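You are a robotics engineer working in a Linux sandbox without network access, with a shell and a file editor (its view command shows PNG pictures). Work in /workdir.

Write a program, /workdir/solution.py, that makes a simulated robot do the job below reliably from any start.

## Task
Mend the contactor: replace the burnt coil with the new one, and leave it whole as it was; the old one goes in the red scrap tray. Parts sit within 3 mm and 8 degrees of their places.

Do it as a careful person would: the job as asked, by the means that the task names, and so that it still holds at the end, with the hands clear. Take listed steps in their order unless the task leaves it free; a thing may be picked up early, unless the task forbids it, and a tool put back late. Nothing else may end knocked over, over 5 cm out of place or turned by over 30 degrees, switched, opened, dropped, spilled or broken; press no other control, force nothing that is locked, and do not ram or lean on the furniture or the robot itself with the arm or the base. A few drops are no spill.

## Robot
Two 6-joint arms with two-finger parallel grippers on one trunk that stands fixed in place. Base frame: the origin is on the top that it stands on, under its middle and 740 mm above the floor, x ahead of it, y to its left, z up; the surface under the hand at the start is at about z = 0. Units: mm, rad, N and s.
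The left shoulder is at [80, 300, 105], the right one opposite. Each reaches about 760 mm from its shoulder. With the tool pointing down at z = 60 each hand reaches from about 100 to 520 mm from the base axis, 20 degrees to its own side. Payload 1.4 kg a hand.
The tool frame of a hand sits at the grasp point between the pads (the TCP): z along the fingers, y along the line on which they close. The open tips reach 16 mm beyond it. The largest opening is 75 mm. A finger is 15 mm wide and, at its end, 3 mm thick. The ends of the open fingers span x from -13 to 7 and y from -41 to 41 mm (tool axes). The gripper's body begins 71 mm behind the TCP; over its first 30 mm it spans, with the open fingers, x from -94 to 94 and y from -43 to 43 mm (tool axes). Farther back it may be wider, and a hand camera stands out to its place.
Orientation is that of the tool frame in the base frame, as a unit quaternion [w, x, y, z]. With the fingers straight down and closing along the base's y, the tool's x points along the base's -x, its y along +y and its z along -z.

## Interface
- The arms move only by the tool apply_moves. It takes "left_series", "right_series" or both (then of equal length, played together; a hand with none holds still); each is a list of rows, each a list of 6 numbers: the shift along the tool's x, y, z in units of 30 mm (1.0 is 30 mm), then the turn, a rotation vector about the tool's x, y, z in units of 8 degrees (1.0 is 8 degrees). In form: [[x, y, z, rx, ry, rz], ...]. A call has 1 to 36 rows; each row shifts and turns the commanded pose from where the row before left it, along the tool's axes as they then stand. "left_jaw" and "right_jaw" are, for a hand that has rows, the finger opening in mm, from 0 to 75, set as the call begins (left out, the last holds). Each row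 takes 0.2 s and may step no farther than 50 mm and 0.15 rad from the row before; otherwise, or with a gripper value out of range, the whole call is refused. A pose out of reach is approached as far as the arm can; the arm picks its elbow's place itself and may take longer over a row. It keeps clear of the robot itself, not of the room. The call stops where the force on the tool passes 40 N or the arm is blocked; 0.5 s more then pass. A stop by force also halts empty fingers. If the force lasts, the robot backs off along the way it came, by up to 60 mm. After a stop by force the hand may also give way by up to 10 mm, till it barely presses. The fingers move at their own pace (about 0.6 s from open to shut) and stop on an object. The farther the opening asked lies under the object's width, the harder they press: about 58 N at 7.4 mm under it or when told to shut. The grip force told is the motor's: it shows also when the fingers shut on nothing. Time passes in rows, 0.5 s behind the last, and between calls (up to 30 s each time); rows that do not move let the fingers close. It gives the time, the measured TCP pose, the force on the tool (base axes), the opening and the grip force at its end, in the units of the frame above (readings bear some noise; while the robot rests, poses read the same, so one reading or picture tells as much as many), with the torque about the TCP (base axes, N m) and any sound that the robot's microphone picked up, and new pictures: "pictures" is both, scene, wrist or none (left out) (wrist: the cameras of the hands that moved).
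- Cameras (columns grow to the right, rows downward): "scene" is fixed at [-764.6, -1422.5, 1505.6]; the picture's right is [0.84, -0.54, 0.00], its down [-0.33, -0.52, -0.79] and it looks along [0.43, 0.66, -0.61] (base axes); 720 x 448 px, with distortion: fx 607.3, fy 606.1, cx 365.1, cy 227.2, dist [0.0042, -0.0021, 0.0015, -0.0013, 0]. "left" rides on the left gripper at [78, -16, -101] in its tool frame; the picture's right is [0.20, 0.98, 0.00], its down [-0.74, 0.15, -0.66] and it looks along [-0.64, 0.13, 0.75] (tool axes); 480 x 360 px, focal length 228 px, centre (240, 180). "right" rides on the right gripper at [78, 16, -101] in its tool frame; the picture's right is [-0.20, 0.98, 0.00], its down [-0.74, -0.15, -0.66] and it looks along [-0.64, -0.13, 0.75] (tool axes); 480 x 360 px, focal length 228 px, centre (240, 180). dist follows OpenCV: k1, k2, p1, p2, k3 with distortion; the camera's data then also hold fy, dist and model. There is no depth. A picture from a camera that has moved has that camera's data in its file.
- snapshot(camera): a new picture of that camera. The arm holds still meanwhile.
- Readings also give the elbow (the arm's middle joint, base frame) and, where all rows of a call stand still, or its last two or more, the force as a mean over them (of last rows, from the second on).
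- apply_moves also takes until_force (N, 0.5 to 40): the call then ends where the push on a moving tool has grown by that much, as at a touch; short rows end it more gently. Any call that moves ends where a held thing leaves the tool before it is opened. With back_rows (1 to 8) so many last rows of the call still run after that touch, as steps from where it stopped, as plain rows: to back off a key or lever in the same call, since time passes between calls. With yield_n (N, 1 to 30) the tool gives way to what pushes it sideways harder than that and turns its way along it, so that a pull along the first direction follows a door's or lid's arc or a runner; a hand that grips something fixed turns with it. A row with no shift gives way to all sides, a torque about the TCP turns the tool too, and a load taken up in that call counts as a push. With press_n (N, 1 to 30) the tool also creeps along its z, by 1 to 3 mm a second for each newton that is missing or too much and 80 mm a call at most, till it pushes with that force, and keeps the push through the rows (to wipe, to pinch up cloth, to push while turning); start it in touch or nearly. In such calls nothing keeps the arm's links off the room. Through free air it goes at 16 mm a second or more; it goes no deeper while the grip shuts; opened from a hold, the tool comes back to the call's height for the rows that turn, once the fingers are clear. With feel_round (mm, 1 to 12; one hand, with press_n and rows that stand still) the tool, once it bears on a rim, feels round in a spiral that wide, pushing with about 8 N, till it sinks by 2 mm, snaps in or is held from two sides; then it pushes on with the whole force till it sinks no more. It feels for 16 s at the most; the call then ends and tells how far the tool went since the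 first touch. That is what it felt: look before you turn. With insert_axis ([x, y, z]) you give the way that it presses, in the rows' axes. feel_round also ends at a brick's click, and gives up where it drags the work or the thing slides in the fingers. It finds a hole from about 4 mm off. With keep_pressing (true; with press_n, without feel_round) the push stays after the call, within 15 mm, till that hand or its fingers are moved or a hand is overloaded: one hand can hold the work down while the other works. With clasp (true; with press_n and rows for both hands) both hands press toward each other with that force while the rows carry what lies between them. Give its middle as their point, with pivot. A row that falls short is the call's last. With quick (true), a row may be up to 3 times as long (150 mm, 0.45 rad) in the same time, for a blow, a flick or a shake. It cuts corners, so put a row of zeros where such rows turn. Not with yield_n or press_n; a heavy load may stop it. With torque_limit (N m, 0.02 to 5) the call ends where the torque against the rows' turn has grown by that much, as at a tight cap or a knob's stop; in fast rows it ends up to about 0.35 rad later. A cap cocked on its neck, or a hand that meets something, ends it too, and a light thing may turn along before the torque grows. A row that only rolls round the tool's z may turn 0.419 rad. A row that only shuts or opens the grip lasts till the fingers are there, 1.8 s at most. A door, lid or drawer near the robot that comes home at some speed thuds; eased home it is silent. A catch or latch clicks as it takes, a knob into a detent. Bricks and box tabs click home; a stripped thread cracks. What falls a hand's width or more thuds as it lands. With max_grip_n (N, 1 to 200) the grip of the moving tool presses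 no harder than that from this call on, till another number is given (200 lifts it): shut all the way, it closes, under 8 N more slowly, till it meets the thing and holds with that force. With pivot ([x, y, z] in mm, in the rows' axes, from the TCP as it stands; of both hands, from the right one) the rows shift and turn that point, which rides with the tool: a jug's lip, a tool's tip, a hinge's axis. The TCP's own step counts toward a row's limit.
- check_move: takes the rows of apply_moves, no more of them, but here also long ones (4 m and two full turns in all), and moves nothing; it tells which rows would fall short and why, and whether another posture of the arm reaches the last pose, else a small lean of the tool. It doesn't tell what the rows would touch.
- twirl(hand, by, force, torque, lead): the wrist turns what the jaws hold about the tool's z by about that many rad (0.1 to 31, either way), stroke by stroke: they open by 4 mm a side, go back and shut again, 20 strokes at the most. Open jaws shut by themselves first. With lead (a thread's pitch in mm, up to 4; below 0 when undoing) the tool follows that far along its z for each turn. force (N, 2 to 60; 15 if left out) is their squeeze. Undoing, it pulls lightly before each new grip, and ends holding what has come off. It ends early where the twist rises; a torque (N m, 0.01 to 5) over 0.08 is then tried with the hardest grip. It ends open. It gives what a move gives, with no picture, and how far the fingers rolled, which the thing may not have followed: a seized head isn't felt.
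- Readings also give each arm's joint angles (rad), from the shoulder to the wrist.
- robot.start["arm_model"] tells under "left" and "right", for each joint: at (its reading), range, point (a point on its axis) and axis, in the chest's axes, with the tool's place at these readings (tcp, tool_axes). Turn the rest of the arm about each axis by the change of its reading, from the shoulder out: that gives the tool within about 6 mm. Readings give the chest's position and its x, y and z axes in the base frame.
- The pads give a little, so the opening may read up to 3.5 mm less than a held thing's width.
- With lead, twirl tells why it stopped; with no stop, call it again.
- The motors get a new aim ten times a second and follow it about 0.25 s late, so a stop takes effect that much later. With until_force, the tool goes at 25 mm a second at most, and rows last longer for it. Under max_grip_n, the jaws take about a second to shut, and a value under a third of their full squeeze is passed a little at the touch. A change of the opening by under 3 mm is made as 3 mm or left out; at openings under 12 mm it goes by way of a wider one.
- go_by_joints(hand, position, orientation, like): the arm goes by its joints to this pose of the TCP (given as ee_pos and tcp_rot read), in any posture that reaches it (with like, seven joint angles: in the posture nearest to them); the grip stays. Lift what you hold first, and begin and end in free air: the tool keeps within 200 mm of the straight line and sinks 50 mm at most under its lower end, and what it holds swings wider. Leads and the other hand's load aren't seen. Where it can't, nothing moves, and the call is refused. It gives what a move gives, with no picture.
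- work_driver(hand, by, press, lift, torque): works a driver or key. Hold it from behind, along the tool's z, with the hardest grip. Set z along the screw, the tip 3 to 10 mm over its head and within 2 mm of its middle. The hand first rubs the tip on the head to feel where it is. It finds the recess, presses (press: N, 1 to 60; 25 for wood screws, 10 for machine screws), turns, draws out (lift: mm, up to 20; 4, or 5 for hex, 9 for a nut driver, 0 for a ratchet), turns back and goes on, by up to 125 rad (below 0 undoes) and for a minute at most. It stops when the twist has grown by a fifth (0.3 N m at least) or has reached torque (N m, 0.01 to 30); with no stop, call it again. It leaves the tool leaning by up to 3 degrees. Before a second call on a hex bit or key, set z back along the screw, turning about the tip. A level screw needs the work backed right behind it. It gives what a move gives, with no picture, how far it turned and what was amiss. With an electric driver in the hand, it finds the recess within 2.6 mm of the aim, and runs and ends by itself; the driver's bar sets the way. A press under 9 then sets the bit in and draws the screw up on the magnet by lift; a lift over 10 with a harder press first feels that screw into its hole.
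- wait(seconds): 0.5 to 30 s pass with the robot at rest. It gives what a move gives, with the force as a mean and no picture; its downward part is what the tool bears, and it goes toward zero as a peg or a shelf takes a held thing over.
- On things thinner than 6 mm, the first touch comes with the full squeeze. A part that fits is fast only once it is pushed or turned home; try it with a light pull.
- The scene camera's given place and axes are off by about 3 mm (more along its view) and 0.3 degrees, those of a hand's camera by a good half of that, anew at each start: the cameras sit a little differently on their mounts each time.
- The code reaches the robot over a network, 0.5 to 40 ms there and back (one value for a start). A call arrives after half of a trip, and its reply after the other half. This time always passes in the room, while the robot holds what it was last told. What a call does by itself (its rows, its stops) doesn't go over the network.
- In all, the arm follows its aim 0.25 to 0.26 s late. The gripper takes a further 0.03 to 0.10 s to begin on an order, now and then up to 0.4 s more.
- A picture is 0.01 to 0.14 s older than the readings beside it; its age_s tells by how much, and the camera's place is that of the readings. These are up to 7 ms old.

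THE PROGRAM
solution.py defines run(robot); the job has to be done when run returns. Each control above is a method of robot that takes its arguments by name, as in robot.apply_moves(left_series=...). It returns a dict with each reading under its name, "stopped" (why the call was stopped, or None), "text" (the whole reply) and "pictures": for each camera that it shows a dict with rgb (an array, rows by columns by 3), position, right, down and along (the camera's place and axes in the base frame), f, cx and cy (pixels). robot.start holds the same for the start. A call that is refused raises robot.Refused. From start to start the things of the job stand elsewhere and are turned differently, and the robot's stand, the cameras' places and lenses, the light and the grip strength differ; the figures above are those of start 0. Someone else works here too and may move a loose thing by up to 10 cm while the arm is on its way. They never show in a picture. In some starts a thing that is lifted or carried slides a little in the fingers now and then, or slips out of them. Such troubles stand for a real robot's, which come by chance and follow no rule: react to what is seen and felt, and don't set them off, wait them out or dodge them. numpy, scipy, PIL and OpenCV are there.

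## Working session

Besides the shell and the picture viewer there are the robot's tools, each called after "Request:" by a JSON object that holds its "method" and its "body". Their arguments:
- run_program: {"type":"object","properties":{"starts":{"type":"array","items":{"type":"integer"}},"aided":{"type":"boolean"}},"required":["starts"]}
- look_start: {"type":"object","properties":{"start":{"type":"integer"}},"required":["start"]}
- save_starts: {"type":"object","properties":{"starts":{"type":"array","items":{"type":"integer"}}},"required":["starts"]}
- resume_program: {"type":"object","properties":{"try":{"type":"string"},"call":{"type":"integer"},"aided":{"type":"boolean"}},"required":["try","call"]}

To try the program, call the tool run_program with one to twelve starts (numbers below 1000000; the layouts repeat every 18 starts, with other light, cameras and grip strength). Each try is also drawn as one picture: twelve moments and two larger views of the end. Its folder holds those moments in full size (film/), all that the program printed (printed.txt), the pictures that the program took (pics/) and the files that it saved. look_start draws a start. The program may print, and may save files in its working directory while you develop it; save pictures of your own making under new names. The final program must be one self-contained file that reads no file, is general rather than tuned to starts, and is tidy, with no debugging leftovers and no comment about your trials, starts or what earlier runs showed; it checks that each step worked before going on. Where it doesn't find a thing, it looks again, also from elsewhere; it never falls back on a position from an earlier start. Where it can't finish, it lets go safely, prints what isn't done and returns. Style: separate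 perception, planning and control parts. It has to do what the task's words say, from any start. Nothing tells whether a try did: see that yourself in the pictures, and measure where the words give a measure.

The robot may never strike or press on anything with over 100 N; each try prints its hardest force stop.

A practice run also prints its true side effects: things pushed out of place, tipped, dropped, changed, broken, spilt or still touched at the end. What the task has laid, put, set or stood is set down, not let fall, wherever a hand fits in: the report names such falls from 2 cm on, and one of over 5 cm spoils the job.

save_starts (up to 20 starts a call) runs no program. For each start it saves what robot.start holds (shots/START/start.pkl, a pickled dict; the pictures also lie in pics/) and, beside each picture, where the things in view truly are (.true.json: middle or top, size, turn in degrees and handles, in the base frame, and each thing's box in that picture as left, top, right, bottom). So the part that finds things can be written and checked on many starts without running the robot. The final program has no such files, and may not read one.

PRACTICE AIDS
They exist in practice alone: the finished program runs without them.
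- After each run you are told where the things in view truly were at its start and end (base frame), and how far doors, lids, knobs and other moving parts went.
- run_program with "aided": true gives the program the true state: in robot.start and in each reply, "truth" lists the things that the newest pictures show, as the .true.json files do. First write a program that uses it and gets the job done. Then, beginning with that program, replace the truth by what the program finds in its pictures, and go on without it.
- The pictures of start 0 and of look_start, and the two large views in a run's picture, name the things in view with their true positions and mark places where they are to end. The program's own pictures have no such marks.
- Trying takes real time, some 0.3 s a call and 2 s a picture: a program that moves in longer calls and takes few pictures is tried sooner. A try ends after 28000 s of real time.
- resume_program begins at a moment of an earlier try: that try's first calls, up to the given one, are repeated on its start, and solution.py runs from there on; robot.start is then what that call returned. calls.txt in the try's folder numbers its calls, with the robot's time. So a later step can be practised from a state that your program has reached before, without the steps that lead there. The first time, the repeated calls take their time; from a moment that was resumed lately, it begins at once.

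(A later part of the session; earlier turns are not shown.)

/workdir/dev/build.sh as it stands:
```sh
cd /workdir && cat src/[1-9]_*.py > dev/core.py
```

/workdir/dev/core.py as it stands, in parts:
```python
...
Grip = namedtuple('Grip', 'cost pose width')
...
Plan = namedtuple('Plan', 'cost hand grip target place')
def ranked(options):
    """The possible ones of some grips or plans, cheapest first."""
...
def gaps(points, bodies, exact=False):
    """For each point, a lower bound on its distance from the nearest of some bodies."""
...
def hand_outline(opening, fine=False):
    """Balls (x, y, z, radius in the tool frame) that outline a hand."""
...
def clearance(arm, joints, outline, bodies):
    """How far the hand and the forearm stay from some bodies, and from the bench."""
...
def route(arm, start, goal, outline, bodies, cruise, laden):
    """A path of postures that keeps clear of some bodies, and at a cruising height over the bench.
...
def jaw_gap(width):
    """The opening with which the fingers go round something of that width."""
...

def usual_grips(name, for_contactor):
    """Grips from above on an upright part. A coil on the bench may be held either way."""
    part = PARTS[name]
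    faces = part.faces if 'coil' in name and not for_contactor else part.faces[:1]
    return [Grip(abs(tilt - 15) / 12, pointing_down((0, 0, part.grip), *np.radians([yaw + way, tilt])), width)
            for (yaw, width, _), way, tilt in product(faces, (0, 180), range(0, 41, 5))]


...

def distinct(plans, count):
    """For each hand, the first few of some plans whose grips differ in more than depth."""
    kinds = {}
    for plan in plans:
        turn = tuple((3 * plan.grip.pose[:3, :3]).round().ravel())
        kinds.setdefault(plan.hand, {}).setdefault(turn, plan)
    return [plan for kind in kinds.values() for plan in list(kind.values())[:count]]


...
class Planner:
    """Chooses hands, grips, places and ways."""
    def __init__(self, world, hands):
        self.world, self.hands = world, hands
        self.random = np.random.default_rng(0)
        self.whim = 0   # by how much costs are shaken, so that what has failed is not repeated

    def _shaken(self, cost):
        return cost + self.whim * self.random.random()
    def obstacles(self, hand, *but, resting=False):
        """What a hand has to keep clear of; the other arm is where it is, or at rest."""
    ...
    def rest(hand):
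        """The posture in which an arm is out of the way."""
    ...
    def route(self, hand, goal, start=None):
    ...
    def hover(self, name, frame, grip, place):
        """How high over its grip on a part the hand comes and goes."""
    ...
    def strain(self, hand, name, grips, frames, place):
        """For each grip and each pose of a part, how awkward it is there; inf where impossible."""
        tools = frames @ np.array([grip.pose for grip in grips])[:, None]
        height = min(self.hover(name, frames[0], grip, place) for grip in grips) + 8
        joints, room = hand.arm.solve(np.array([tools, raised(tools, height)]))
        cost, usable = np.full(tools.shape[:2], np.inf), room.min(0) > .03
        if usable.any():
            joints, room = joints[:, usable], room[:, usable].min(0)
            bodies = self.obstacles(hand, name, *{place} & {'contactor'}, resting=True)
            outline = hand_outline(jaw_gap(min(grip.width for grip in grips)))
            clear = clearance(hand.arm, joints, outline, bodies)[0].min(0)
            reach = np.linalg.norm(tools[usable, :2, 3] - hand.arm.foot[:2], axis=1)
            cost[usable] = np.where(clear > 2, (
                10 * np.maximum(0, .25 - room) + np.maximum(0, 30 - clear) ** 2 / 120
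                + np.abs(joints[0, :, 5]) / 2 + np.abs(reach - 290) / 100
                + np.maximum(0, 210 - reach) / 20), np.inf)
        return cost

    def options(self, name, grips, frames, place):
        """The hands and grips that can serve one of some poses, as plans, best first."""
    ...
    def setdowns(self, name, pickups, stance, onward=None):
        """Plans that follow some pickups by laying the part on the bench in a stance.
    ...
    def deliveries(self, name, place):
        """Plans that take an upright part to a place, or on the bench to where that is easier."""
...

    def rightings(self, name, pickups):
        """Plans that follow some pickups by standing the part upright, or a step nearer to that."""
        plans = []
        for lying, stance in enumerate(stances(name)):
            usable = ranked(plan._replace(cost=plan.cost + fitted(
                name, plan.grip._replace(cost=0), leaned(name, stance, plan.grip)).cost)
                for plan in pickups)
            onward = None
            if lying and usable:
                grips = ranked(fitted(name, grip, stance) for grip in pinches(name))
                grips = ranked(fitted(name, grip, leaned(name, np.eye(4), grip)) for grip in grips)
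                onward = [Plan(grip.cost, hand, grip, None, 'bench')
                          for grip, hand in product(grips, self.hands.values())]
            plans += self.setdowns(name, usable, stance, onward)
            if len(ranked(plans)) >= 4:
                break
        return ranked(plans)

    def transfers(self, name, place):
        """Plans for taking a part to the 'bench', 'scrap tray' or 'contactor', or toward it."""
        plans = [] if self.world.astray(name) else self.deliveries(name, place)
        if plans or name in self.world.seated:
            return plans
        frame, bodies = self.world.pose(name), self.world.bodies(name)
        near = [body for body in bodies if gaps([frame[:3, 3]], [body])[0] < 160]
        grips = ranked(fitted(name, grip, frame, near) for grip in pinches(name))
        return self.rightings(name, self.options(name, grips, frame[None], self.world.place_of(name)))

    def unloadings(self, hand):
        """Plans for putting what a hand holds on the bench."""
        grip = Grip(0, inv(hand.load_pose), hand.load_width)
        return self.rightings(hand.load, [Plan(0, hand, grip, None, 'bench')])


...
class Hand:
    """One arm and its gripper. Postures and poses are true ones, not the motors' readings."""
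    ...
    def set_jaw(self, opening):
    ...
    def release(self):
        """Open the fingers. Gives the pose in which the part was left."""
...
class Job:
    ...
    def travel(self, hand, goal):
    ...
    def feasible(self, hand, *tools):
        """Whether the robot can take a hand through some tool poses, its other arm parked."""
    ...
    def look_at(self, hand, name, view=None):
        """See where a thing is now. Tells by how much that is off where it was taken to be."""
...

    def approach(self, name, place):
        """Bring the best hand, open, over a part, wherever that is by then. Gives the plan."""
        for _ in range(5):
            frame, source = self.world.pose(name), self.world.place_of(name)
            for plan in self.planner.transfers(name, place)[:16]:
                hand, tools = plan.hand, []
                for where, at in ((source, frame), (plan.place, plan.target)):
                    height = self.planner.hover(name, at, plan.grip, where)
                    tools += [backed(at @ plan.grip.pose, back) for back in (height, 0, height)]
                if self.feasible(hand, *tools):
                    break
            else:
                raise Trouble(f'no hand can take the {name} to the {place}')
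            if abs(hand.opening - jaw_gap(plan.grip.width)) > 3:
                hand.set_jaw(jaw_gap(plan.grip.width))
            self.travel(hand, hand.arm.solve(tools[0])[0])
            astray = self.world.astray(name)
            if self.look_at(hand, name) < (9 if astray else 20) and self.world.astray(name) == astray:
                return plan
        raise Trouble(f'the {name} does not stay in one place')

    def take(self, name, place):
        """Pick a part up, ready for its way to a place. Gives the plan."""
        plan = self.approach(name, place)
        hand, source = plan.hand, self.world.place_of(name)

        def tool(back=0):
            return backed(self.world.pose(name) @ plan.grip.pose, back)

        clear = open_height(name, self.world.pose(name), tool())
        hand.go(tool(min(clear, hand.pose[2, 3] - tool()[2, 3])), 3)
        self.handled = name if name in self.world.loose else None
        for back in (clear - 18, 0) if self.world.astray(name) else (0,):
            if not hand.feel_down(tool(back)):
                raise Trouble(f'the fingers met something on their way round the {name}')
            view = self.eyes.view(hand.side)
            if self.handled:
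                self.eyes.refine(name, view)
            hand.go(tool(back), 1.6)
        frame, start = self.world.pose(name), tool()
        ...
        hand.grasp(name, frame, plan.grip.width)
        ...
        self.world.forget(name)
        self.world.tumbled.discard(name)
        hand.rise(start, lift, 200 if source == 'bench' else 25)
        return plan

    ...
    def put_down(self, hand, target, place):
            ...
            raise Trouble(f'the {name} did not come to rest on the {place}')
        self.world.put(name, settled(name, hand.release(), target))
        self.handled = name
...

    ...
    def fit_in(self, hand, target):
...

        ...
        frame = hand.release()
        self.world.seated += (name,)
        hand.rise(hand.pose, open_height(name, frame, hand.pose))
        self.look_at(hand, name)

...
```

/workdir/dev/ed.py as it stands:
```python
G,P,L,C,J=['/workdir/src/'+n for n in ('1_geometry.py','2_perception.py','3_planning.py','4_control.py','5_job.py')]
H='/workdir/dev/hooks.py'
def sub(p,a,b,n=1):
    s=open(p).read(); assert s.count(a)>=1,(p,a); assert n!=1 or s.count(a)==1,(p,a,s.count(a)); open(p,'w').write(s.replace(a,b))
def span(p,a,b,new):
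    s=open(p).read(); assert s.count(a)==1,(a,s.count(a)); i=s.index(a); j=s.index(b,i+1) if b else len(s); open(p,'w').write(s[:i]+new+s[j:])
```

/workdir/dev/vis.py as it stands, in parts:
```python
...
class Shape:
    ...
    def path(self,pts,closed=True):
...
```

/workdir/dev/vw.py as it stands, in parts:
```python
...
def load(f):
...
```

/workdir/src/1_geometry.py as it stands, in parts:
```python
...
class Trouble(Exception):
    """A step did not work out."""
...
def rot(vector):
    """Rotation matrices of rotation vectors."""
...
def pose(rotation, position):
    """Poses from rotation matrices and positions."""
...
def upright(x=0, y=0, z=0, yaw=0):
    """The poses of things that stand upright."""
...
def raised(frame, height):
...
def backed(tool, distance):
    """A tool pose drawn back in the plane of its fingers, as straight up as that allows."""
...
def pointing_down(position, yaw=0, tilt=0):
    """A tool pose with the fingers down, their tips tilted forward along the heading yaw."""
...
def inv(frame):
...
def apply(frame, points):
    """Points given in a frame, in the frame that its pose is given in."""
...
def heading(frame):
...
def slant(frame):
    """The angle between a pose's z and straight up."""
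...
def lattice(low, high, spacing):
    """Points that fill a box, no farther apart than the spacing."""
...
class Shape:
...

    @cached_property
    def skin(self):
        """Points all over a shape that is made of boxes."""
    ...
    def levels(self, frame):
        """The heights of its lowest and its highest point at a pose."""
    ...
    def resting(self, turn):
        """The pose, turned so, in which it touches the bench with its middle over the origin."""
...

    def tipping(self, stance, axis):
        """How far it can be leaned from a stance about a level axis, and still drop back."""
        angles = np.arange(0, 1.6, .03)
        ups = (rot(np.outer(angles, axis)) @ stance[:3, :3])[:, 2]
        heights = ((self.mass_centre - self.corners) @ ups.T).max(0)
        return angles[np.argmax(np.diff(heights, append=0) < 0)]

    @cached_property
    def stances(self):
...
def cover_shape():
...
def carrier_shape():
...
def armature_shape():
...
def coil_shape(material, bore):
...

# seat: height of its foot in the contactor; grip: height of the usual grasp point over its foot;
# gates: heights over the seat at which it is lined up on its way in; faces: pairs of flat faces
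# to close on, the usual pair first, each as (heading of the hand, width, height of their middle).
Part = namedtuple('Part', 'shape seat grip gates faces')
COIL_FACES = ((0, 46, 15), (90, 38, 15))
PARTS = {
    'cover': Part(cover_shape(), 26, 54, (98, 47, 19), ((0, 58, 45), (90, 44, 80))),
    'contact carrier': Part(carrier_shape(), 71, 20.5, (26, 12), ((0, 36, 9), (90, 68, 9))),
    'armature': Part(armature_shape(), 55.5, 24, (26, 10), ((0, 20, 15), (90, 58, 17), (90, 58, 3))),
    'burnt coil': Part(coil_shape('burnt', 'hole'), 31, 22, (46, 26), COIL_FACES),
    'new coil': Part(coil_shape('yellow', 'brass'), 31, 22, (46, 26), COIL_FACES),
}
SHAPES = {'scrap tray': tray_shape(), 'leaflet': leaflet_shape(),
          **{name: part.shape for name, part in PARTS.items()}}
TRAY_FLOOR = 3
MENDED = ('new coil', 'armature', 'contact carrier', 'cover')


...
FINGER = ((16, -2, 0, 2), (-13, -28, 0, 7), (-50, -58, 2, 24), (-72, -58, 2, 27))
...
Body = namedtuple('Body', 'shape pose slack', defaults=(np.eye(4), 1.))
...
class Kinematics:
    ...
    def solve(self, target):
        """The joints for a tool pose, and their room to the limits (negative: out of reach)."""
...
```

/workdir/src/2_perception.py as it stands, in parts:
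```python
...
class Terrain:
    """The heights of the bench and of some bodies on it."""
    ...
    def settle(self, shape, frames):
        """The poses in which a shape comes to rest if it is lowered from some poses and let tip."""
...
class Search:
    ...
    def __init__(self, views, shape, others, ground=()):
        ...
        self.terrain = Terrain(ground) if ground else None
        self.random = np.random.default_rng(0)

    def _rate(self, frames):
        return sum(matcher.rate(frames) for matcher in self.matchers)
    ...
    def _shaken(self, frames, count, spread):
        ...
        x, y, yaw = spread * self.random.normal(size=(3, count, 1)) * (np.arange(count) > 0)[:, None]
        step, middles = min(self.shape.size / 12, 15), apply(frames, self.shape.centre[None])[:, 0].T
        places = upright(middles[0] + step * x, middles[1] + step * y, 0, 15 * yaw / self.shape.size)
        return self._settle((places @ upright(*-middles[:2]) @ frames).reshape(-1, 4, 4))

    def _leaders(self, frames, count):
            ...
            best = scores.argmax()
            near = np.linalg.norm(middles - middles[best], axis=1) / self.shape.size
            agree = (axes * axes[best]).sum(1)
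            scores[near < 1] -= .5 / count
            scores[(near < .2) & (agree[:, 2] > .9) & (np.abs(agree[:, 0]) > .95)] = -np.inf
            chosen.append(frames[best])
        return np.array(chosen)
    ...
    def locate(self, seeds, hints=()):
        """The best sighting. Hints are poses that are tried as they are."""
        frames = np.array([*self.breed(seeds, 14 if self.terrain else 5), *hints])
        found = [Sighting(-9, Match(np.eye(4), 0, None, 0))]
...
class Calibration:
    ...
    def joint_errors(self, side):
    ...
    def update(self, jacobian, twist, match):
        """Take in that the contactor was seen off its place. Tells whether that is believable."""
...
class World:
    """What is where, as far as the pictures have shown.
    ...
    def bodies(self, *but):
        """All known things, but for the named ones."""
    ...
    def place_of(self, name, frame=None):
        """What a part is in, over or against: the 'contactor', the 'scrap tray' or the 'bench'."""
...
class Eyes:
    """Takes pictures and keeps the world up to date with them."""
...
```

View /tmp/v.png

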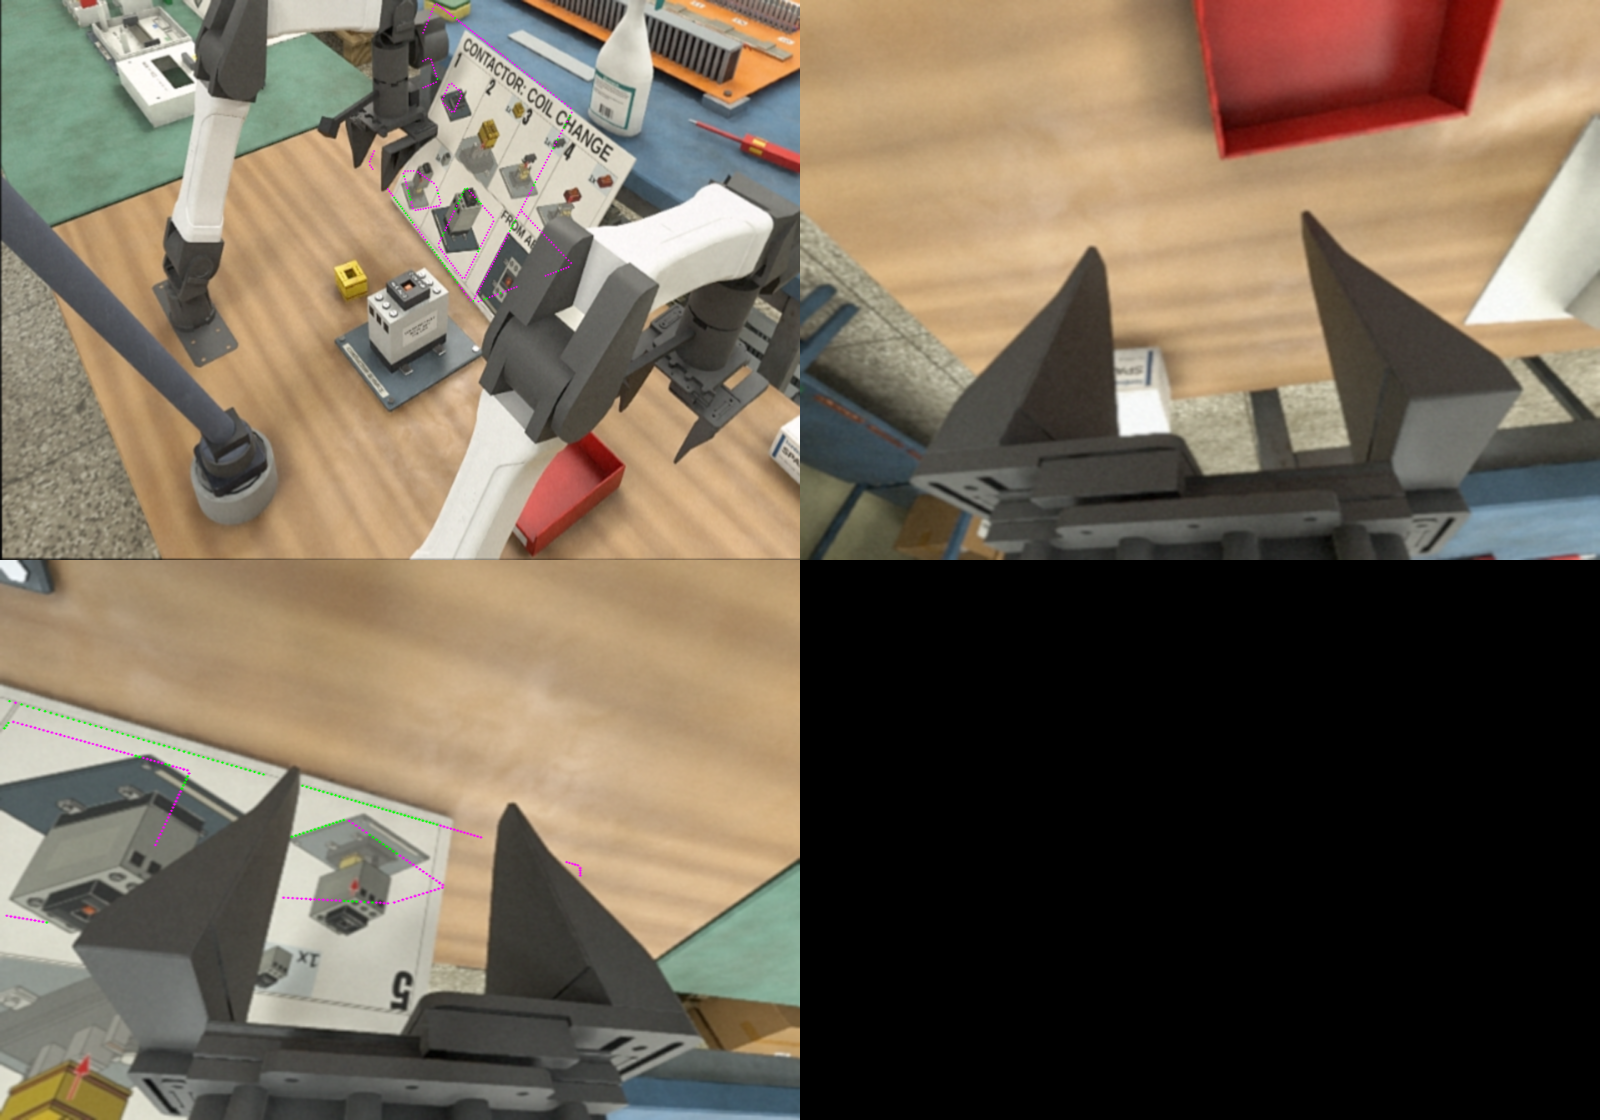

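```bash
cd /workdir/dev; python - <<'E'
from ed import *
sub(P,'''        self.random = np.random.default_rng(0)

    def _rate''','''        self.step, self.swing = min(shape.size / 12, 15), 15 / shape.size   # of a small variation
        self.random = np.random.default_rng(0)

    def _rate''')
sub(P,'''        step, middles = min(self.shape.size / 12, 15), apply(frames, self.shape.centre[None])[:, 0].T
        places = upright(middles[0] + step * x, middles[1] + step * y, 0, 15 * yaw / self.shape.size)
''','''        middles = apply(frames, self.shape.centre[None])[:, 0].T
        places = upright(middles[0] + self.step * x, middles[1] + self.step * y, 0, self.swing * yaw)
''')
sub(P,'''            near = np.linalg.norm(middles - middles[best], axis=1) / self.shape.size
            agree = (axes * axes[best]).sum(1)
            scores[near < 1] -= .5 / count
            scores[(near < .2) & (agree[:, 2] > .9) & (np.abs(agree[:, 0]) > .95)] = -np.inf
''','''            apart, agree = np.linalg.norm(middles - middles[best], axis=1), (axes * axes[best]).sum(1)
            scores[apart < self.shape.size] -= .5 / count
            scores[(apart < 2.4 * self.step) & (agree[:, 2] > .9)
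                   & (np.abs(agree[:, 0]) > np.cos(2 * self.swing))] = -np.inf
''')
sub(P,"14 if self.terrain else 5","14 if self.terrain else 7")
E
sh build.sh; export OMP_NUM_THREADS=1 OPENBLAS_NUM_THREADS=1; python startcheck.py $(seq 0 26) > /tmp/a.txt & python startcheck.py $(seq 27 53) > /tmp/b.txt; wait; cat /tmp/a.txt /tmp/b.txt | awk '/BAD/ || /(leaflet|cover|tray) [0-4]\./' 
```

```text
 7 | leaflet 5.9 s1.9 q0.74 e7 | cover 4.9 s1.4 q0.62 e1 | ap tray 5.9 s1.5 q0.86 e2 | ew coil 3.1 s1.2 q0.44 e6 7s
 9 | leaflet 6.8 s2.6 q0.79 e10 | cover 6.4 s2.3 q0.73 e7 | ap tray 4.4 s0.7 q0.70 e6 | ew coil 3.7 s1.9 q0.47 e2 8s
13 | leaflet 6.0 s2.4 q0.67 e15 | cover 6.5 s2.3 q0.74 e3 | ap tray 4.9 s1.0 q0.79 e19 | ew coil 5.6 s2.6 q0.67 e3 8s
14 | leaflet 5.6 s3.0 q0.65 e20 | cover 5.7 s2.0 q0.66 e5 | ap tray 4.6 s1.5 q0.58 e11 | ew coil 4.1 s1.6 q0.55 e7 7s
19 | leaflet 6.3 s2.5 q0.71 e4 | cover 6.2 s2.2 q0.71 e4 | ap tray 4.8 s0.6 q0.78 e10 | ew coil 4.3 s2.0 q0.55 e11 8s
26 | leaflet 6.2 s2.8 q0.65 e6 | cover 6.2 s2.3 q0.74 e4 | ap tray 4.1 s0.3 q0.69 e9 | ew coil 3.9 s1.9 q0.58 e3 7s
27 | leaflet 6.0 s1.8 q0.78 e8 | cover 6.5 s2.1 q0.80 e4 | ap tray 7.0 s2.5 q0.85 e5 | ew coil 0.0 s0.0 q0.00 e12255 BAD 9s
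28 | leaflet 6.4 s2.8 q0.75 e9 | cover 5.9 s2.2 q0.68 e6 | ap tray 4.2 s0.7 q0.70 e7 | ew coil 2.8 s1.4 q0.40 e6 7s
31 | leaflet 6.7 s2.4 q0.80 e3 | cover 6.1 s2.3 q0.67 e8 | ap tray 4.6 s0.4 q0.83 e18 | ew coil 5.0 s2.2 q0.62 e4 8s
32 | leaflet 6.0 s1.8 q0.80 e4 | cover 6.3 s2.3 q0.74 e5 | ap tray 4.7 s2.4 q0.43 e13 | ew coil 3.7 s1.8 q0.44 e7 7s
37 | leaflet 4.6 s1.2 q0.64 e13 | cover 5.7 s1.6 q0.76 e13 | ap tray 5.8 s2.0 q0.72 e10 | ew coil 3.3 s1.5 q0.49 e12 7s
39 | leaflet 4.7 s1.2 q0.71 e7 | cover 5.6 s1.9 q0.74 e4 | ap tray 5.4 s2.3 q0.61 e17 | ew coil 3.7 s2.0 q0.60 e1 7s
44 | leaflet 5.2 s1.9 q0.61 e5 | cover 4.6 s1.2 q0.64 e2 | ap tray 6.7 s3.4 q0.78 e6 | ew coil 2.7 s1.2 q0.40 e6 8s
45 | leaflet 6.3 s2.3 q0.74 e10 | cover 6.2 s2.2 q0.72 e2 | ap tray 4.8 s1.3 q0.75 e2 | ew coil 4.3 s2.0 q0.59 e2 7s
46 | leaflet 3.0 s1.2 q0.33 e333 BAD | cover 3.9 s2.1 q0.40 e286 BAD 4s
53 | leaflet 6.0 s3.0 q0.70 e5 | cover 2.6 s1.1 q0.26 e433 BAD 4s
```

```bash
cd /workdir/dev; cat > state.py <<'E'
"""offline job states"""
import sys,pickle,glob,types; sys.path.insert(0,'/workdir/dev')
import numpy as np, core as c
np.set_printoptions(precision=1,suppress=True,linewidth=200)
def job(run,n):
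    run=glob.glob('/workdir/runs/'+run)[0]
    world,hands=pickle.load(open(f'{run}/st/{n}.pkl','rb'))
    for k,val in vars(c.World()).items():
        if not hasattr(world,k): setattr(world,k,val)
    j=c.Job.__new__(c.Job); j.robot,j.world,j.hands=None,world,{}
    for k,d in hands.items():
        h=c.Hand.__new__(c.Hand); h.gripped_at=d['load_pose']; vars(h).update(d); j.hands[k]=h
    j.eyes=c.Eyes(None,world,j.hands); j.planner=c.Planner(world,j.hands)
    return j
def park(j):
    for h in j.hands.values(): h.reading=j.planner.rest(h)-h.calibration.joint_errors(h.side)
def desc(T): return f'{T[:3,3]} up {T[2,:3]} yaw {np.degrees(c.heading(T)):.0f}'
E
cat > /tmp/t.py <<'E'
from state import *
j=job('021_start0',38); park(j); name='cover'; print(desc(j.world.pose(name)),j.world.seated,j.world.lost)
frame=j.world.pose(name)
for plan in j.planner.transfers(name,'bench')[:4]:
    hand,tools=plan.hand,[]
    for where,at in (('contactor',frame),(plan.place,plan.target)):
        h=j.planner.hover(name,at,plan.grip,where); tools+=[c.backed(at@plan.grip.pose,b) for b in (h,0,h)]
    goals,room=hand.arm.solve(np.array(tools)); print(plan.cost,hand.side,plan.grip.width,desc(plan.grip.pose),room, np.abs(np.diff(goals,axis=0)).max(1))
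    print(c.clearance(hand.arm,goals,c.hand_outline(round(hand.opening)),j.planner.obstacles(hand)),hand.opening)
E
PYTHONPATH=. python /tmp/t.py
```

```text
Traceback (most recent call last):
  File "/tmp/t.py", line 1, in <module>
    from state import *
  File "/workdir/dev/state.py", line 3, in <module>
    import numpy as np, core as c
  File "/workdir/dev/core.py", line 13, in <module>
    import cv2
ModuleNotFoundError: No module named 'cv2'
```

```bash
cd /workdir/dev; cp /tmp/t.py t.py; python t.py
```

```text
[310.6  51.5  27.5] up [-0. -0.  1.] yaw -0 ('burnt coil', 'armature', 'contact carrier') {}
7.938567891086265 left 58 [-2.4  0.  54.9] up [-0.4  0.  -0.9] yaw 180 [0.3 0.7 0.3 0.6 0.8 0.6] [0.4 0.4 0.8 0.3 0.3]
(array([44.8, -7.7, 44.8, 67. , 67. , 67. ]), array([162.2,  64.7, 162.2, 112.6,  37.4, 112.6])) 47.9
7.982484740111894 left 58 [-2.4  0.  54.9] up [-0.4  0.  -0.9] yaw 180 [0.3 0.7 0.3 0.5 0.6 0.5] [0.4 0.4 0.7 0.3 0.3]
(array([44.8, -7.7, 44.8, 34.5, 34.5, 34.5]), array([162.2,  64.7, 162.2, 112.6,  37.4, 112.6])) 47.9
8.699752275551106 left 58 [-4.1  0.  54.3] up [-0.6  0.  -0.8] yaw 180 [0.5 0.8 0.5 0.8 0.6 0.8] [0.4 0.4 0.9 0.3 0.3]
(array([44.6, -7.7, 44.6, 57.2, 57.2, 57.2]), array([161.9,  64.5, 161.9, 113. ,  37.2, 113. ])) 47.9
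9.00786157514501 left 58 [-4.1  0.  54.3] up [-0.6  0.  -0.8] yaw 180 [0.5 0.8 0.5 0.5 0.6 0.5] [0.4 0.4 1.7 0.3 0.3]
(array([44.6, -7.7, 44.6, 74.3, 74.3, 74.3]), array([161.9,  64.5, 161.9, 113. ,  37.2, 113. ])) 47.9
```

```bash
cd /workdir/dev; ./lg 021_start0 37 44 170 | head -40; cat >> t.py <<'E'
    for a,b in zip([hand.joints,*goals],goals):
        try: j.planner.route(hand,b,a); print('ok',end=' ')
        except c.Trouble as e: print('X',end=' ')
    print()
E
python t.py | grep -E "ok|X"
```

```text
[ 37] view scene a=False q=0.22 n=20 innov [0. 0. 0.] [0. 0. 0.] None
[ 37] locate cover r220 merit 5.6 score 2.58 q 0.62 n 172 [311.02 68.52 93.17] yaw -0.4 tilt 30.0 ERR [ 0.1 -3.7 -16. ] yaw -0.1 6.5s
[ 37] locate cover r50 merit 6.9 score 3.02 q 0.82 n 244 [310.58 51.5 27.54] yaw 180.0 tilt 0.7 ERR [0.1 1.8 0.6] yaw 0.3 4.4s
[ 37] locate cover r50 merit 5.2 score 2.66 q 0.53 n 159 [313.14 4.9 63.03] yaw -175.3 tilt 77.1 ERR [-0.4 -2.4 1.8] yaw 5.1 4.8s
[ 37] locate cover r50 merit 3.4 score 1.59 q 0.34 n 230 [273.12 40.16 89.21] yaw 77.1 tilt 82.9 ERR [ 5.5 -18.6 23.7] yaw -12.5 3.9s
[ 37] > bring cover bench
[ 37] > take cover bench
[ 37] > approach cover bench
[ 37] transfers ['cover', 'bench'] 6 plans 1.7s
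[ 37] plan cost 7.9 left w58 grip-tilt 25 bench target [340.6 290.17 0. ] yaw 0.0 tilt 0.0
[ 37] plan cost 8.0 left w58 grip-tilt 25 bench target [280.6 230.17 0. ] yaw 0.0 tilt 0.0
[ 37] > feasible left
[ 38] move right 18r d=[ 277.25 -159.91 -178.18] -> [ 203.4 -397. 185.4] F[1.1 0.5 0.1] w75.0 g0.0 
[ 40] move left 4r d=[ 0. 0. -0.] {'left_jaw': 75.0} -> [202.9 397.9 183.7] F[ 1.5 -0.2 1.1] w75.0 g0.0 
[ 41] move left 18r d=[ -89.01 -347.18 23.21] -> [304.1 58.5 181.7] F[-0.2 1.3 -0.4] w75.0 g0.0 
[ 42] view left a=True q=0.89 n=122 innov [ 0.12 0.23 -0.44] [-2.87 0.89 1.49] True mah 2/223 q0=0.90
[ 42] locate cover r20 merit 3.6 score 1.10 q 0.53 n 103 [336.83 63.79 -15.96] yaw 0.9 tilt 3.1 ERR [ 28.4 13.2 -43. ] yaw 1.2 1.7s
[ 42] locate cover r50 merit 3.3 score 0.95 q 0.45 n 220 [338.75 55.09 11.31] yaw 175.5 tilt 15.2 ERR [ 16.7 5.4 -17.2] yaw -4.2 1.5s
[ 42] locate cover r50 merit 2.7 score 0.59 q 0.39 n 297 [295.12 50.66 91.83] yaw 120.7 tilt 80.8 ERR [28.1 3.1 13.8] yaw 31.0 1.7s
[ 42] locate cover r50 merit 1.8 score 0.55 q 0.23 n 418 [358.33 57.04 109.57] yaw 126.7 tilt 85.9 ERR [ 4.1 2.7 41.7] yaw 37.0 1.6s
[ 42] transfers ['cover', 'bench'] 0 plans 0.6s
[ 42] TROUBLE Trouble('no hand can take the cover to the bench')
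[ 42] > recover
[ 42] > back_off left
[ 43] move left 4r d=[ 0.87 3.68 -0.63] -> [304.5 59. 181.7] F[ 0. 1. -0.4] w75.0 g0.2 
[ 43] > rise -20.487467092363318
[ 43] > back_off right
[ 44] move right 4r d=[-4.25 -0.78 -1.85] -> [ 203.3 -397. 185.4] F[-0.2 0.9 -0.2] w75.0 g0.1 
[ 44] > rise -28.21492249566208
[ 44] > bring cover bench
[ 44] > take cover bench
[ 44] > approach cover bench
[ 44] transfers ['cover', 'bench'] 0 plans 0.6s
[ 44] TROUBLE Trouble('no hand can take the cover to the bench')
[ 44] > recover
[ 44] > back_off left
ok ok ok ok ok ok 
ok ok ok ok ok ok 
ok ok ok ok ok ok 
ok ok ok ok ok ok 
```

```bash
cd /workdir/dev; cat > /tmp/e4.py <<'E'
import sys; sys.path.insert(0,'/workdir/dev')
from ed import *
span(G,"    def tipping(self","    @cached_property\n    def stances",'''    def tipping(self, stance, axis):
        """How far it can be leaned from a stance about an axis, and still drop back, but not far."""
        angles = np.arange(0, 1.6, .03)
        ups = (rot(np.outer(angles, axis)) @ stance[:3, :3])[:, 2]
        heights = ((self.mass_centre - self.corners) @ ups.T).max(0)
        return angles[np.argmax((np.diff(heights, append=0) < 0) | (heights > heights[0] + 16))]

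''')
span(G,"# seat: height of its foot","SHAPES = {",'''# seat: height of its foot in the contactor; grip: height of the usual grasp point over its foot;
# gates: heights over the seat at which it is lined up on its way in; faces: pairs of flat faces
# to close on, the usual pair first, each as (the axis across them, their distance, their middle).
Part = namedtuple('Part', 'shape seat grip gates faces')
COIL_FACES = (('y', 46, (0, 0, 15)), ('x', 38, (0, 0, 15)), ('z', 30, (0, 0, 15)))
PARTS = {
    'cover': Part(cover_shape(), 26, 54, (98, 47, 19), (
        ('y', 58, (0, 0, 45)), ('y', 58, (-25, 0, 36)), ('y', 58, (25, 0, 36)), ('x', 44, (0, 0, 80)))),
    'contact carrier': Part(carrier_shape(), 71, 20.5, (26, 12), (
        ('y', 36, (0, 0, 9)), ('x', 68, (0, 0, 9)), ('x', 10, (0, 0, 30)), ('y', 10, (0, 0, 30)),
        ('z', 20, (-21, 0, 10)), ('z', 20, (21, 0, 10)))),
    'armature': Part(armature_shape(), 55.5, 24, (26, 10), (
        ('y', 20, (0, 0, 15)), ('x', 58, (0, 0, 17)), ('x', 58, (0, 0, 3)), ('z', 23, (0, 0, 11.5)))),
    'burnt coil': Part(coil_shape('burnt', 'hole'), 31, 22, (46, 26), COIL_FACES),
    'new coil': Part(coil_shape('yellow', 'brass'), 31, 22, (46, 26), COIL_FACES),
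}
''')
span(L,"def usual_grips(","def distinct(",'''# For each axis of a part, the turn that makes fingers which close along y close along that axis.
ACROSS = {'x': rot([0, 0, np.pi / 2]), 'y': np.eye(3), 'z': rot([np.pi / 2, 0, 0])}


def usual_grips(name, for_contactor):
    """Grips from above on an upright part. A coil on the bench may be held either way."""
    part = PARTS[name]
    faces = part.faces[:2 if 'coil' in name and not for_contactor else 1]
    return [Grip(abs(tilt - 15) / 12, pose(ACROSS[axis], (0, 0, part.grip))
                 @ pointing_down(0, *np.radians([way, tilt])), width)
            for (axis, width, _), way, tilt in product(faces, (0, 180), range(0, 41, 5))]


@lru_cache
def pinches(name):
    """Grips on a part from all round and of all depths. The more of the pads bears, the better."""
    shape, grips = SHAPES[name], []
    part, pad = [Body(shape, slack=0)], lattice((-28, 0, -13), (7, 0, 16), 2)
    pad = pad[pad[:, 0] > np.interp(pad[:, 2], *np.transpose(FINGER[::-1])[:2])]
    tries = np.array([pointing_down(0, *np.radians([way, tilt])) @ upright(-2, 0, depth - 16)
                      for way, tilt, depth in product((0, 180), range(0, 360, 5), range(-18, 19, 3))])
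    for axis, width, middle in PARTS[name].faces:
        tools, outline = pose(ACROSS[axis], middle) @ tries, hand_outline(jaw_gap(width - 12), True)
        areas = np.min([4 * (gaps(apply(tools, pad + (0, y, 0)), part, True) < 0).sum(1)
                        for y in (1 - width / 2, width / 2 - 1)], 0)
        clear = (gaps(apply(tools, outline[:, :3]), part, True) - outline[:, 3]).min(1)
        levers = np.linalg.norm(apply(inv(tools), shape.mass_centre[None])[:, 0] - (2, 0, 8), axis=1)
        grips += [Grip(2 + (400 + 10 * lever) / area + 10 / (80 - width), tool, width)
                  for tool, area, lever, free in zip(tools, areas, levers, clear > 2)
                  if free and area > 45]
    return grips


def cramp(name, grip, frame, bodies=()):
    """What it costs if the hand has little room or slants much, for the part being at a pose."""
    tool, outline = frame @ grip.pose, hand_outline(jaw_gap(grip.width), True)
    tilt = np.pi - slant(tool)
    if tilt > 1:
        return np.inf
    points, foot = apply(tool, outline[:, :3]), SHAPES[name].levels(frame)[0]
    clear = (points[:, 2] - outline[:, 3]).min() - foot * (foot < 6)
    if bodies and clear > 2:
        way = [points, *(apply(backed(tool, back), outline[:, :3]) for back in (10, 25))]
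        clear = min(clear, (gaps(way, bodies, True) - outline[:, 3]).min() + 1)
    return 2 * tilt ** 2 + 12 / clear if clear > 2 else np.inf


def leaned(name, stance, grip):
    """A stance, or a pose that drops gently into it, if that spares the hand much slant."""
    shape, tool = SHAPES[name], stance @ grip.pose
    axis, excess = -np.sign(tool[2, 0]) * tool[:3, 1], np.pi - slant(tool) - .55
    if not .01 < excess < 1.1 or abs(axis[2]) > .2:
        return stance
    return shape.resting(rot(min(excess, .6 * shape.tipping(stance, axis)) * axis) @ stance[:3, :3])


def leaving(name, grip, stance):
    """What it costs to leave a part in a stance from a grip."""
    frame = leaned(name, stance, grip)
    return cramp(name, grip, frame) + 3 * np.linalg.norm(frame[2, :3] - stance[2, :3])


@lru_cache
def righting_grips(name):
    """For each stance of a part, grips that bring it nearer to upright, with all the cost to come."""
    grips, stances = pinches(name), SHAPES[name].stances
    taking = np.array([[6 + grip.cost + cramp(name, grip, stance) for grip in grips]
                       for stance in stances])
    leave = np.array([[leaving(name, grip, stance) for grip in grips] for stance in stances])
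    ahead = np.r_[0, [np.inf] * (len(stances) - 1)]
    for _ in range(4):
        totals = taking + (leave + ahead[:, None]).min(0)
        ahead[1:] = totals[1:].min(1)
    return [ranked(grip._replace(cost=cost) for grip, cost in zip(grips, row)) for row in totals]


def settled(name, frame, level):
    """The pose that a part drops into when it is let go, touching a level surface at that height."""
    shape = SHAPES[name]
    edge = shape.corners[apply(frame, shape.corners)[:, 2].argmin()]
    rest = Terrain(()).settle(shape, raised(frame, 50)[None])[0]
    return upright(*(apply(frame, edge) - apply(rest, edge))[:2], level) @ rest


''')
sub(L,'''        self.whim = 0   # by how much costs are shaken, so that what has failed is not repeated
''','''        self.whim = 0   # by how much costs are shaken, so that what has failed is not repeated
        self.refused = {side: [] for side in hands}   # tool poses that a hand cannot be taken to
''')
sub(L,'''        cost, usable = np.full(tools.shape[:2], np.inf), room.min(0) > .03
''','''        cost, usable = np.full(tools.shape[:2], np.inf), room.min(0) > .03
        for refused in self.refused[hand.side]:
            usable &= np.abs((tools - refused) * (100, 100, 100, 1)).max((2, 3)) > 12
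''')
span(L,"    def rightings(self","    def unloadings(self",'''    def rightings(self, name, pickups):
        """Plans that follow some pickups by standing the part upright, or a step nearer to that."""
        branches, plans = [], []
        for lying, (stance, grips) in enumerate(zip(SHAPES[name].stances, righting_grips(name))):
            usable = ranked(plan._replace(cost=plan.cost + leaving(name, plan.grip, stance))
                            for plan in pickups)
            onward = [Plan(grip.cost, hand, grip, None, 'bench')
                      for grip, hand in product(grips, self.hands.values())]
            if usable and onward:
                branches.append((usable[0].cost + onward[0].cost * bool(lying), usable, stance,
                                 onward if lying else None))
        for bound, *branch in sorted(branches, key=lambda branch: branch[0]):
            if not plans or bound < plans[0].cost:
                plans = ranked(plans + self.setdowns(name, *branch))
        return plans

    def transfers(self, name, place):
        """Plans for taking a part to the 'bench', 'scrap tray' or 'contactor', or toward it."""
        plans = [] if self.world.astray(name) else self.deliveries(name, place)
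        if plans or name in self.world.seated:
            return plans
        frame = self.world.pose(name)
        near = [body for body in self.world.bodies(name) if gaps([frame[:3, 3]], [body])[0] < 160]
        grips = ranked(grip._replace(cost=grip.cost + cramp(name, grip, frame, near))
                       for grip in usual_grips(name, True) + pinches(name))
        return self.rightings(name, self.options(name, grips, frame[None], self.world.place_of(name)))

''')
sub(J,"settled(name, hand.release(), target))","settled(name, hand.release(), SHAPES[name].levels(target)[0]))")
span(J,"    def approach(self","    def take(self",'''    def choose(self, name, place):
        """The best plan for a part that the robot can follow, and the tool pose that it begins at."""
        frame, source = self.world.pose(name), self.world.place_of(name)
        for _ in range(12):
            for plan in self.planner.transfers(name, place)[:1]:
                hand, tools = plan.hand, []
                for where, at in ((source, frame), (plan.place, plan.target)):
                    height = self.planner.hover(name, at, plan.grip, where)
                    tools += [backed(at @ plan.grip.pose, back) for back in (height, 0, height)]
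                if self.feasible(hand, *tools):
                    return plan, tools[0]
                self.planner.refused[hand.side].append(tools[4 if self.feasible(hand, *tools[:3]) else 1])
                break
            else:
                break
        raise Trouble(f'no hand can take the {name} to the {place}')

    def approach(self, name, place):
        """Bring the best hand, open, over a part, wherever that is by then. Gives the plan."""
        for _ in range(5):
            plan, start = self.choose(name, place)
            hand, astray = plan.hand, self.world.astray(name)
            if abs(hand.opening - jaw_gap(plan.grip.width)) > 3:
                hand.set_jaw(jaw_gap(plan.grip.width))
            self.travel(hand, hand.arm.solve(start)[0])
            if self.look_at(hand, name) < (9 if astray else 20) and self.world.astray(name) == astray:
                return plan
        raise Trouble(f'the {name} does not stay in one place')

''')
sub(J,'''        self.world.tumbled.discard(name)
''','')
sub(J,"        self.world.seated += (name,)\n","        self.world.seated += (name,)\n        self.world.tumbled.discard(name)\n")
E
python /tmp/e4.py; sh build.sh; cat > t.py <<'E'
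from state import *
import time
for name in list(c.PARTS)[:4]:
    t0=time.time(); R=c.righting_grips(name); print(name,len(c.pinches(name)),f'{time.time()-t0:.1f}s')
    sts=c.SHAPES[name].stances
    for st,gs in zip(sts,R):
        if not gs: print('  ',st[2,:3],'NONE'); continue
        g=gs[0]; lv=[c.leaving(name,g,s) for s in sts]
        tool=st@g.pose; sg=np.sign(tool[2,0])
        outs=[(s[2,:3],round(l,1),round(np.degrees(np.pi-c.slant(c.leaned(name,s,g)@g.pose))),round(np.degrees(np.arccos(min(1,c.leaned(name,s,g)[2,:3]@s[2,:3]))))) for s,l in zip(sts,lv) if l<99 and s is not st]
        print('  ',st[2,:3],len(gs),f'cost {g.cost:.1f} w{g.width} at {g.pose[:3,3]} tilt {sg*np.degrees(np.pi-c.slant(tool)):.0f} cramp {c.cramp(name,g,st):.1f}',outs)
E
python t.py | sed 's/array//g; s/np.float64//g'
```

```text
cover 5294 2.4s
   [0. 0. 1.] 1838 cost 9.6 w58 at [ 2.  0. 58.] tilt -0 cramp 0.3 []
   [1. 0. 0.] 1474 cost 12.0 w58 at [11.2  0.  51.8] tilt -40 cramp 1.2 [(([0., 0., 1.]), (1.8), 36, 14)]
   [0. 1. 0.] 105 cost 13.7 w44 at [ 0.  10.6 87.8] tilt -45 cramp 1.7 [(([0., 0., 1.]), (1.5), 32, 13)]
   [ 0. -1.  0.] 105 cost 13.7 w44 at [ -0.  -10.6  87.8] tilt -45 cramp 1.7 [(([0., 0., 1.]), (1.5), 32, 13)]
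   [-1.  0.  0.] 1474 cost 12.0 w58 at [-11.2   0.   51.8] tilt -40 cramp 1.2 [(([0., 0., 1.]), (1.8), 36, 14)]
   [-0.  0. -1.] 1668 cost 24.2 w58 at [-7.4  0.  38. ] tilt 35 cramp 1.1 [(([-1.,  0.,  0.]), (2.0), 40, 15)]
contact carrier 5360 3.3s
   [0. 0. 1.] 702 cost 12.8 w10 at [ 0.   1.1 40.1] tilt -5 cramp 0.5 []
   [1. 0. 0.] 1000 cost 12.7 w36 at [14.9  0.  15.3] tilt -30 cramp 0.9 [(([0., 0., 1.]), (2.7), 40, 20)]
   [0. 1. 0.] 1104 cost 14.6 w68 at [ 0.  12.6 12.7] tilt -25 cramp 1.3 [(([0., 0., 1.]), (3.3), 32, 33), (([ 0. ,  0.8, -0.5]), (6.4), 52, 6)]
   [ 0. -1.  0.] 1104 cost 14.6 w68 at [ -0.  -12.6  12.7] tilt -25 cramp 1.3 [(([0., 0., 1.]), (3.3), 32, 33), (([ 0. , -0.8, -0.5]), (6.4), 52, 6)]
   [-1.  0.  0.] 1000 cost 12.7 w36 at [-14.9   0.   15.3] tilt -30 cramp 0.9 [(([0., 0., 1.]), (2.7), 40, 20)]
   [ 0.   0.8 -0.5] 856 cost 16.1 w68 at [ 0.  13.1 10.4] tilt -48 cramp 2.4 [(([0., 0., 1.]), (3.7), 40, 35), (([0., 1., 0.]), (1.0), 15, 0)]
   [ 0.  -0.8 -0.5] 856 cost 16.1 w68 at [ -0.  -13.1  10.4] tilt -48 cramp 2.4 [(([0., 0., 1.]), (3.7), 40, 35), (([ 0., -1.,  0.]), (1.0), 15, 0)]
   [ 0.6  0.  -0.8] 644 cost 23.6 w36 at [15.3 -0.   4.1] tilt 31 cramp 1.1 [(([1., 0., 0.]), (0.8), 25, 0)]
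   [-0.6  0.  -0.8] 644 cost 23.6 w36 at [-15.3   0.    4.1] tilt 31 cramp 1.1 [(([-1.,  0.,  0.]), (0.8), 25, 0)]
   [-0.  0. -1.] 810 cost 25.1 w36 at [-6.   0.   4.9] tilt 40 cramp 1.6 [(([-1.,  0.,  0.]), (2.0), 43, 7), (([-0.6,  0. , -0.8]), (0.7), 6, 0)]
armature 3314 1.2s
   [0. 0. 1.] 386 cost 12.5 w20 at [ 2.  0. 25.] tilt -0 cramp 1.3 []
   [0. 1. 0.] 215 cost 17.5 w58 at [ 0.  14.3 24.5] tilt -35 cramp 2.4 [(([0., 0., 1.]), (2.5), 32, 23)]
   [ 0. -1.  0.] 215 cost 17.5 w58 at [ -0.  -14.3  24.5] tilt -35 cramp 2.4 [(([0., 0., 1.]), (2.5), 32, 23)]
   [-0.  0. -1.] 262 cost 35.7 w58 at [-0.  -6.3 -8.5] tilt 20 cramp 1.0 [(([ 0., -1.,  0.]), (3.5), 43, 27)]
burnt coil 5276 1.9s
   [0. 0. 1.] 740 cost 11.5 w38 at [ 0.  2. 28.] tilt -0 cramp 1.0 []
   [1. 0. 0.] 932 cost 13.5 w46 at [12.3  0.  19.8] tilt -30 cramp 1.4 [(([0., 0., 1.]), (2.8), 32, 28)]
   [0. 1. 0.] 1080 cost 13.0 w38 at [ 0.  12.3 19.8] tilt -30 cramp 1.2 [(([0., 0., 1.]), (2.7), 32, 28)]
   [ 0. -1.  0.] 1080 cost 13.0 w38 at [ -0.  -12.3  19.8] tilt -30 cramp 1.2 [(([0., 0., 1.]), (2.7), 32, 28)]
   [-1.  0.  0.] 932 cost 13.5 w46 at [-12.3   0.   19.8] tilt -30 cramp 1.4 [(([0., 0., 1.]), (2.8), 32, 28)]
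   [-0.  0. -1.] 740 cost 26.4 w38 at [ -0.  -11.8   4. ] tilt 40 cramp 1.9 [(([ 0., -1.,  0.]), (2.1), 32, 18)]
```

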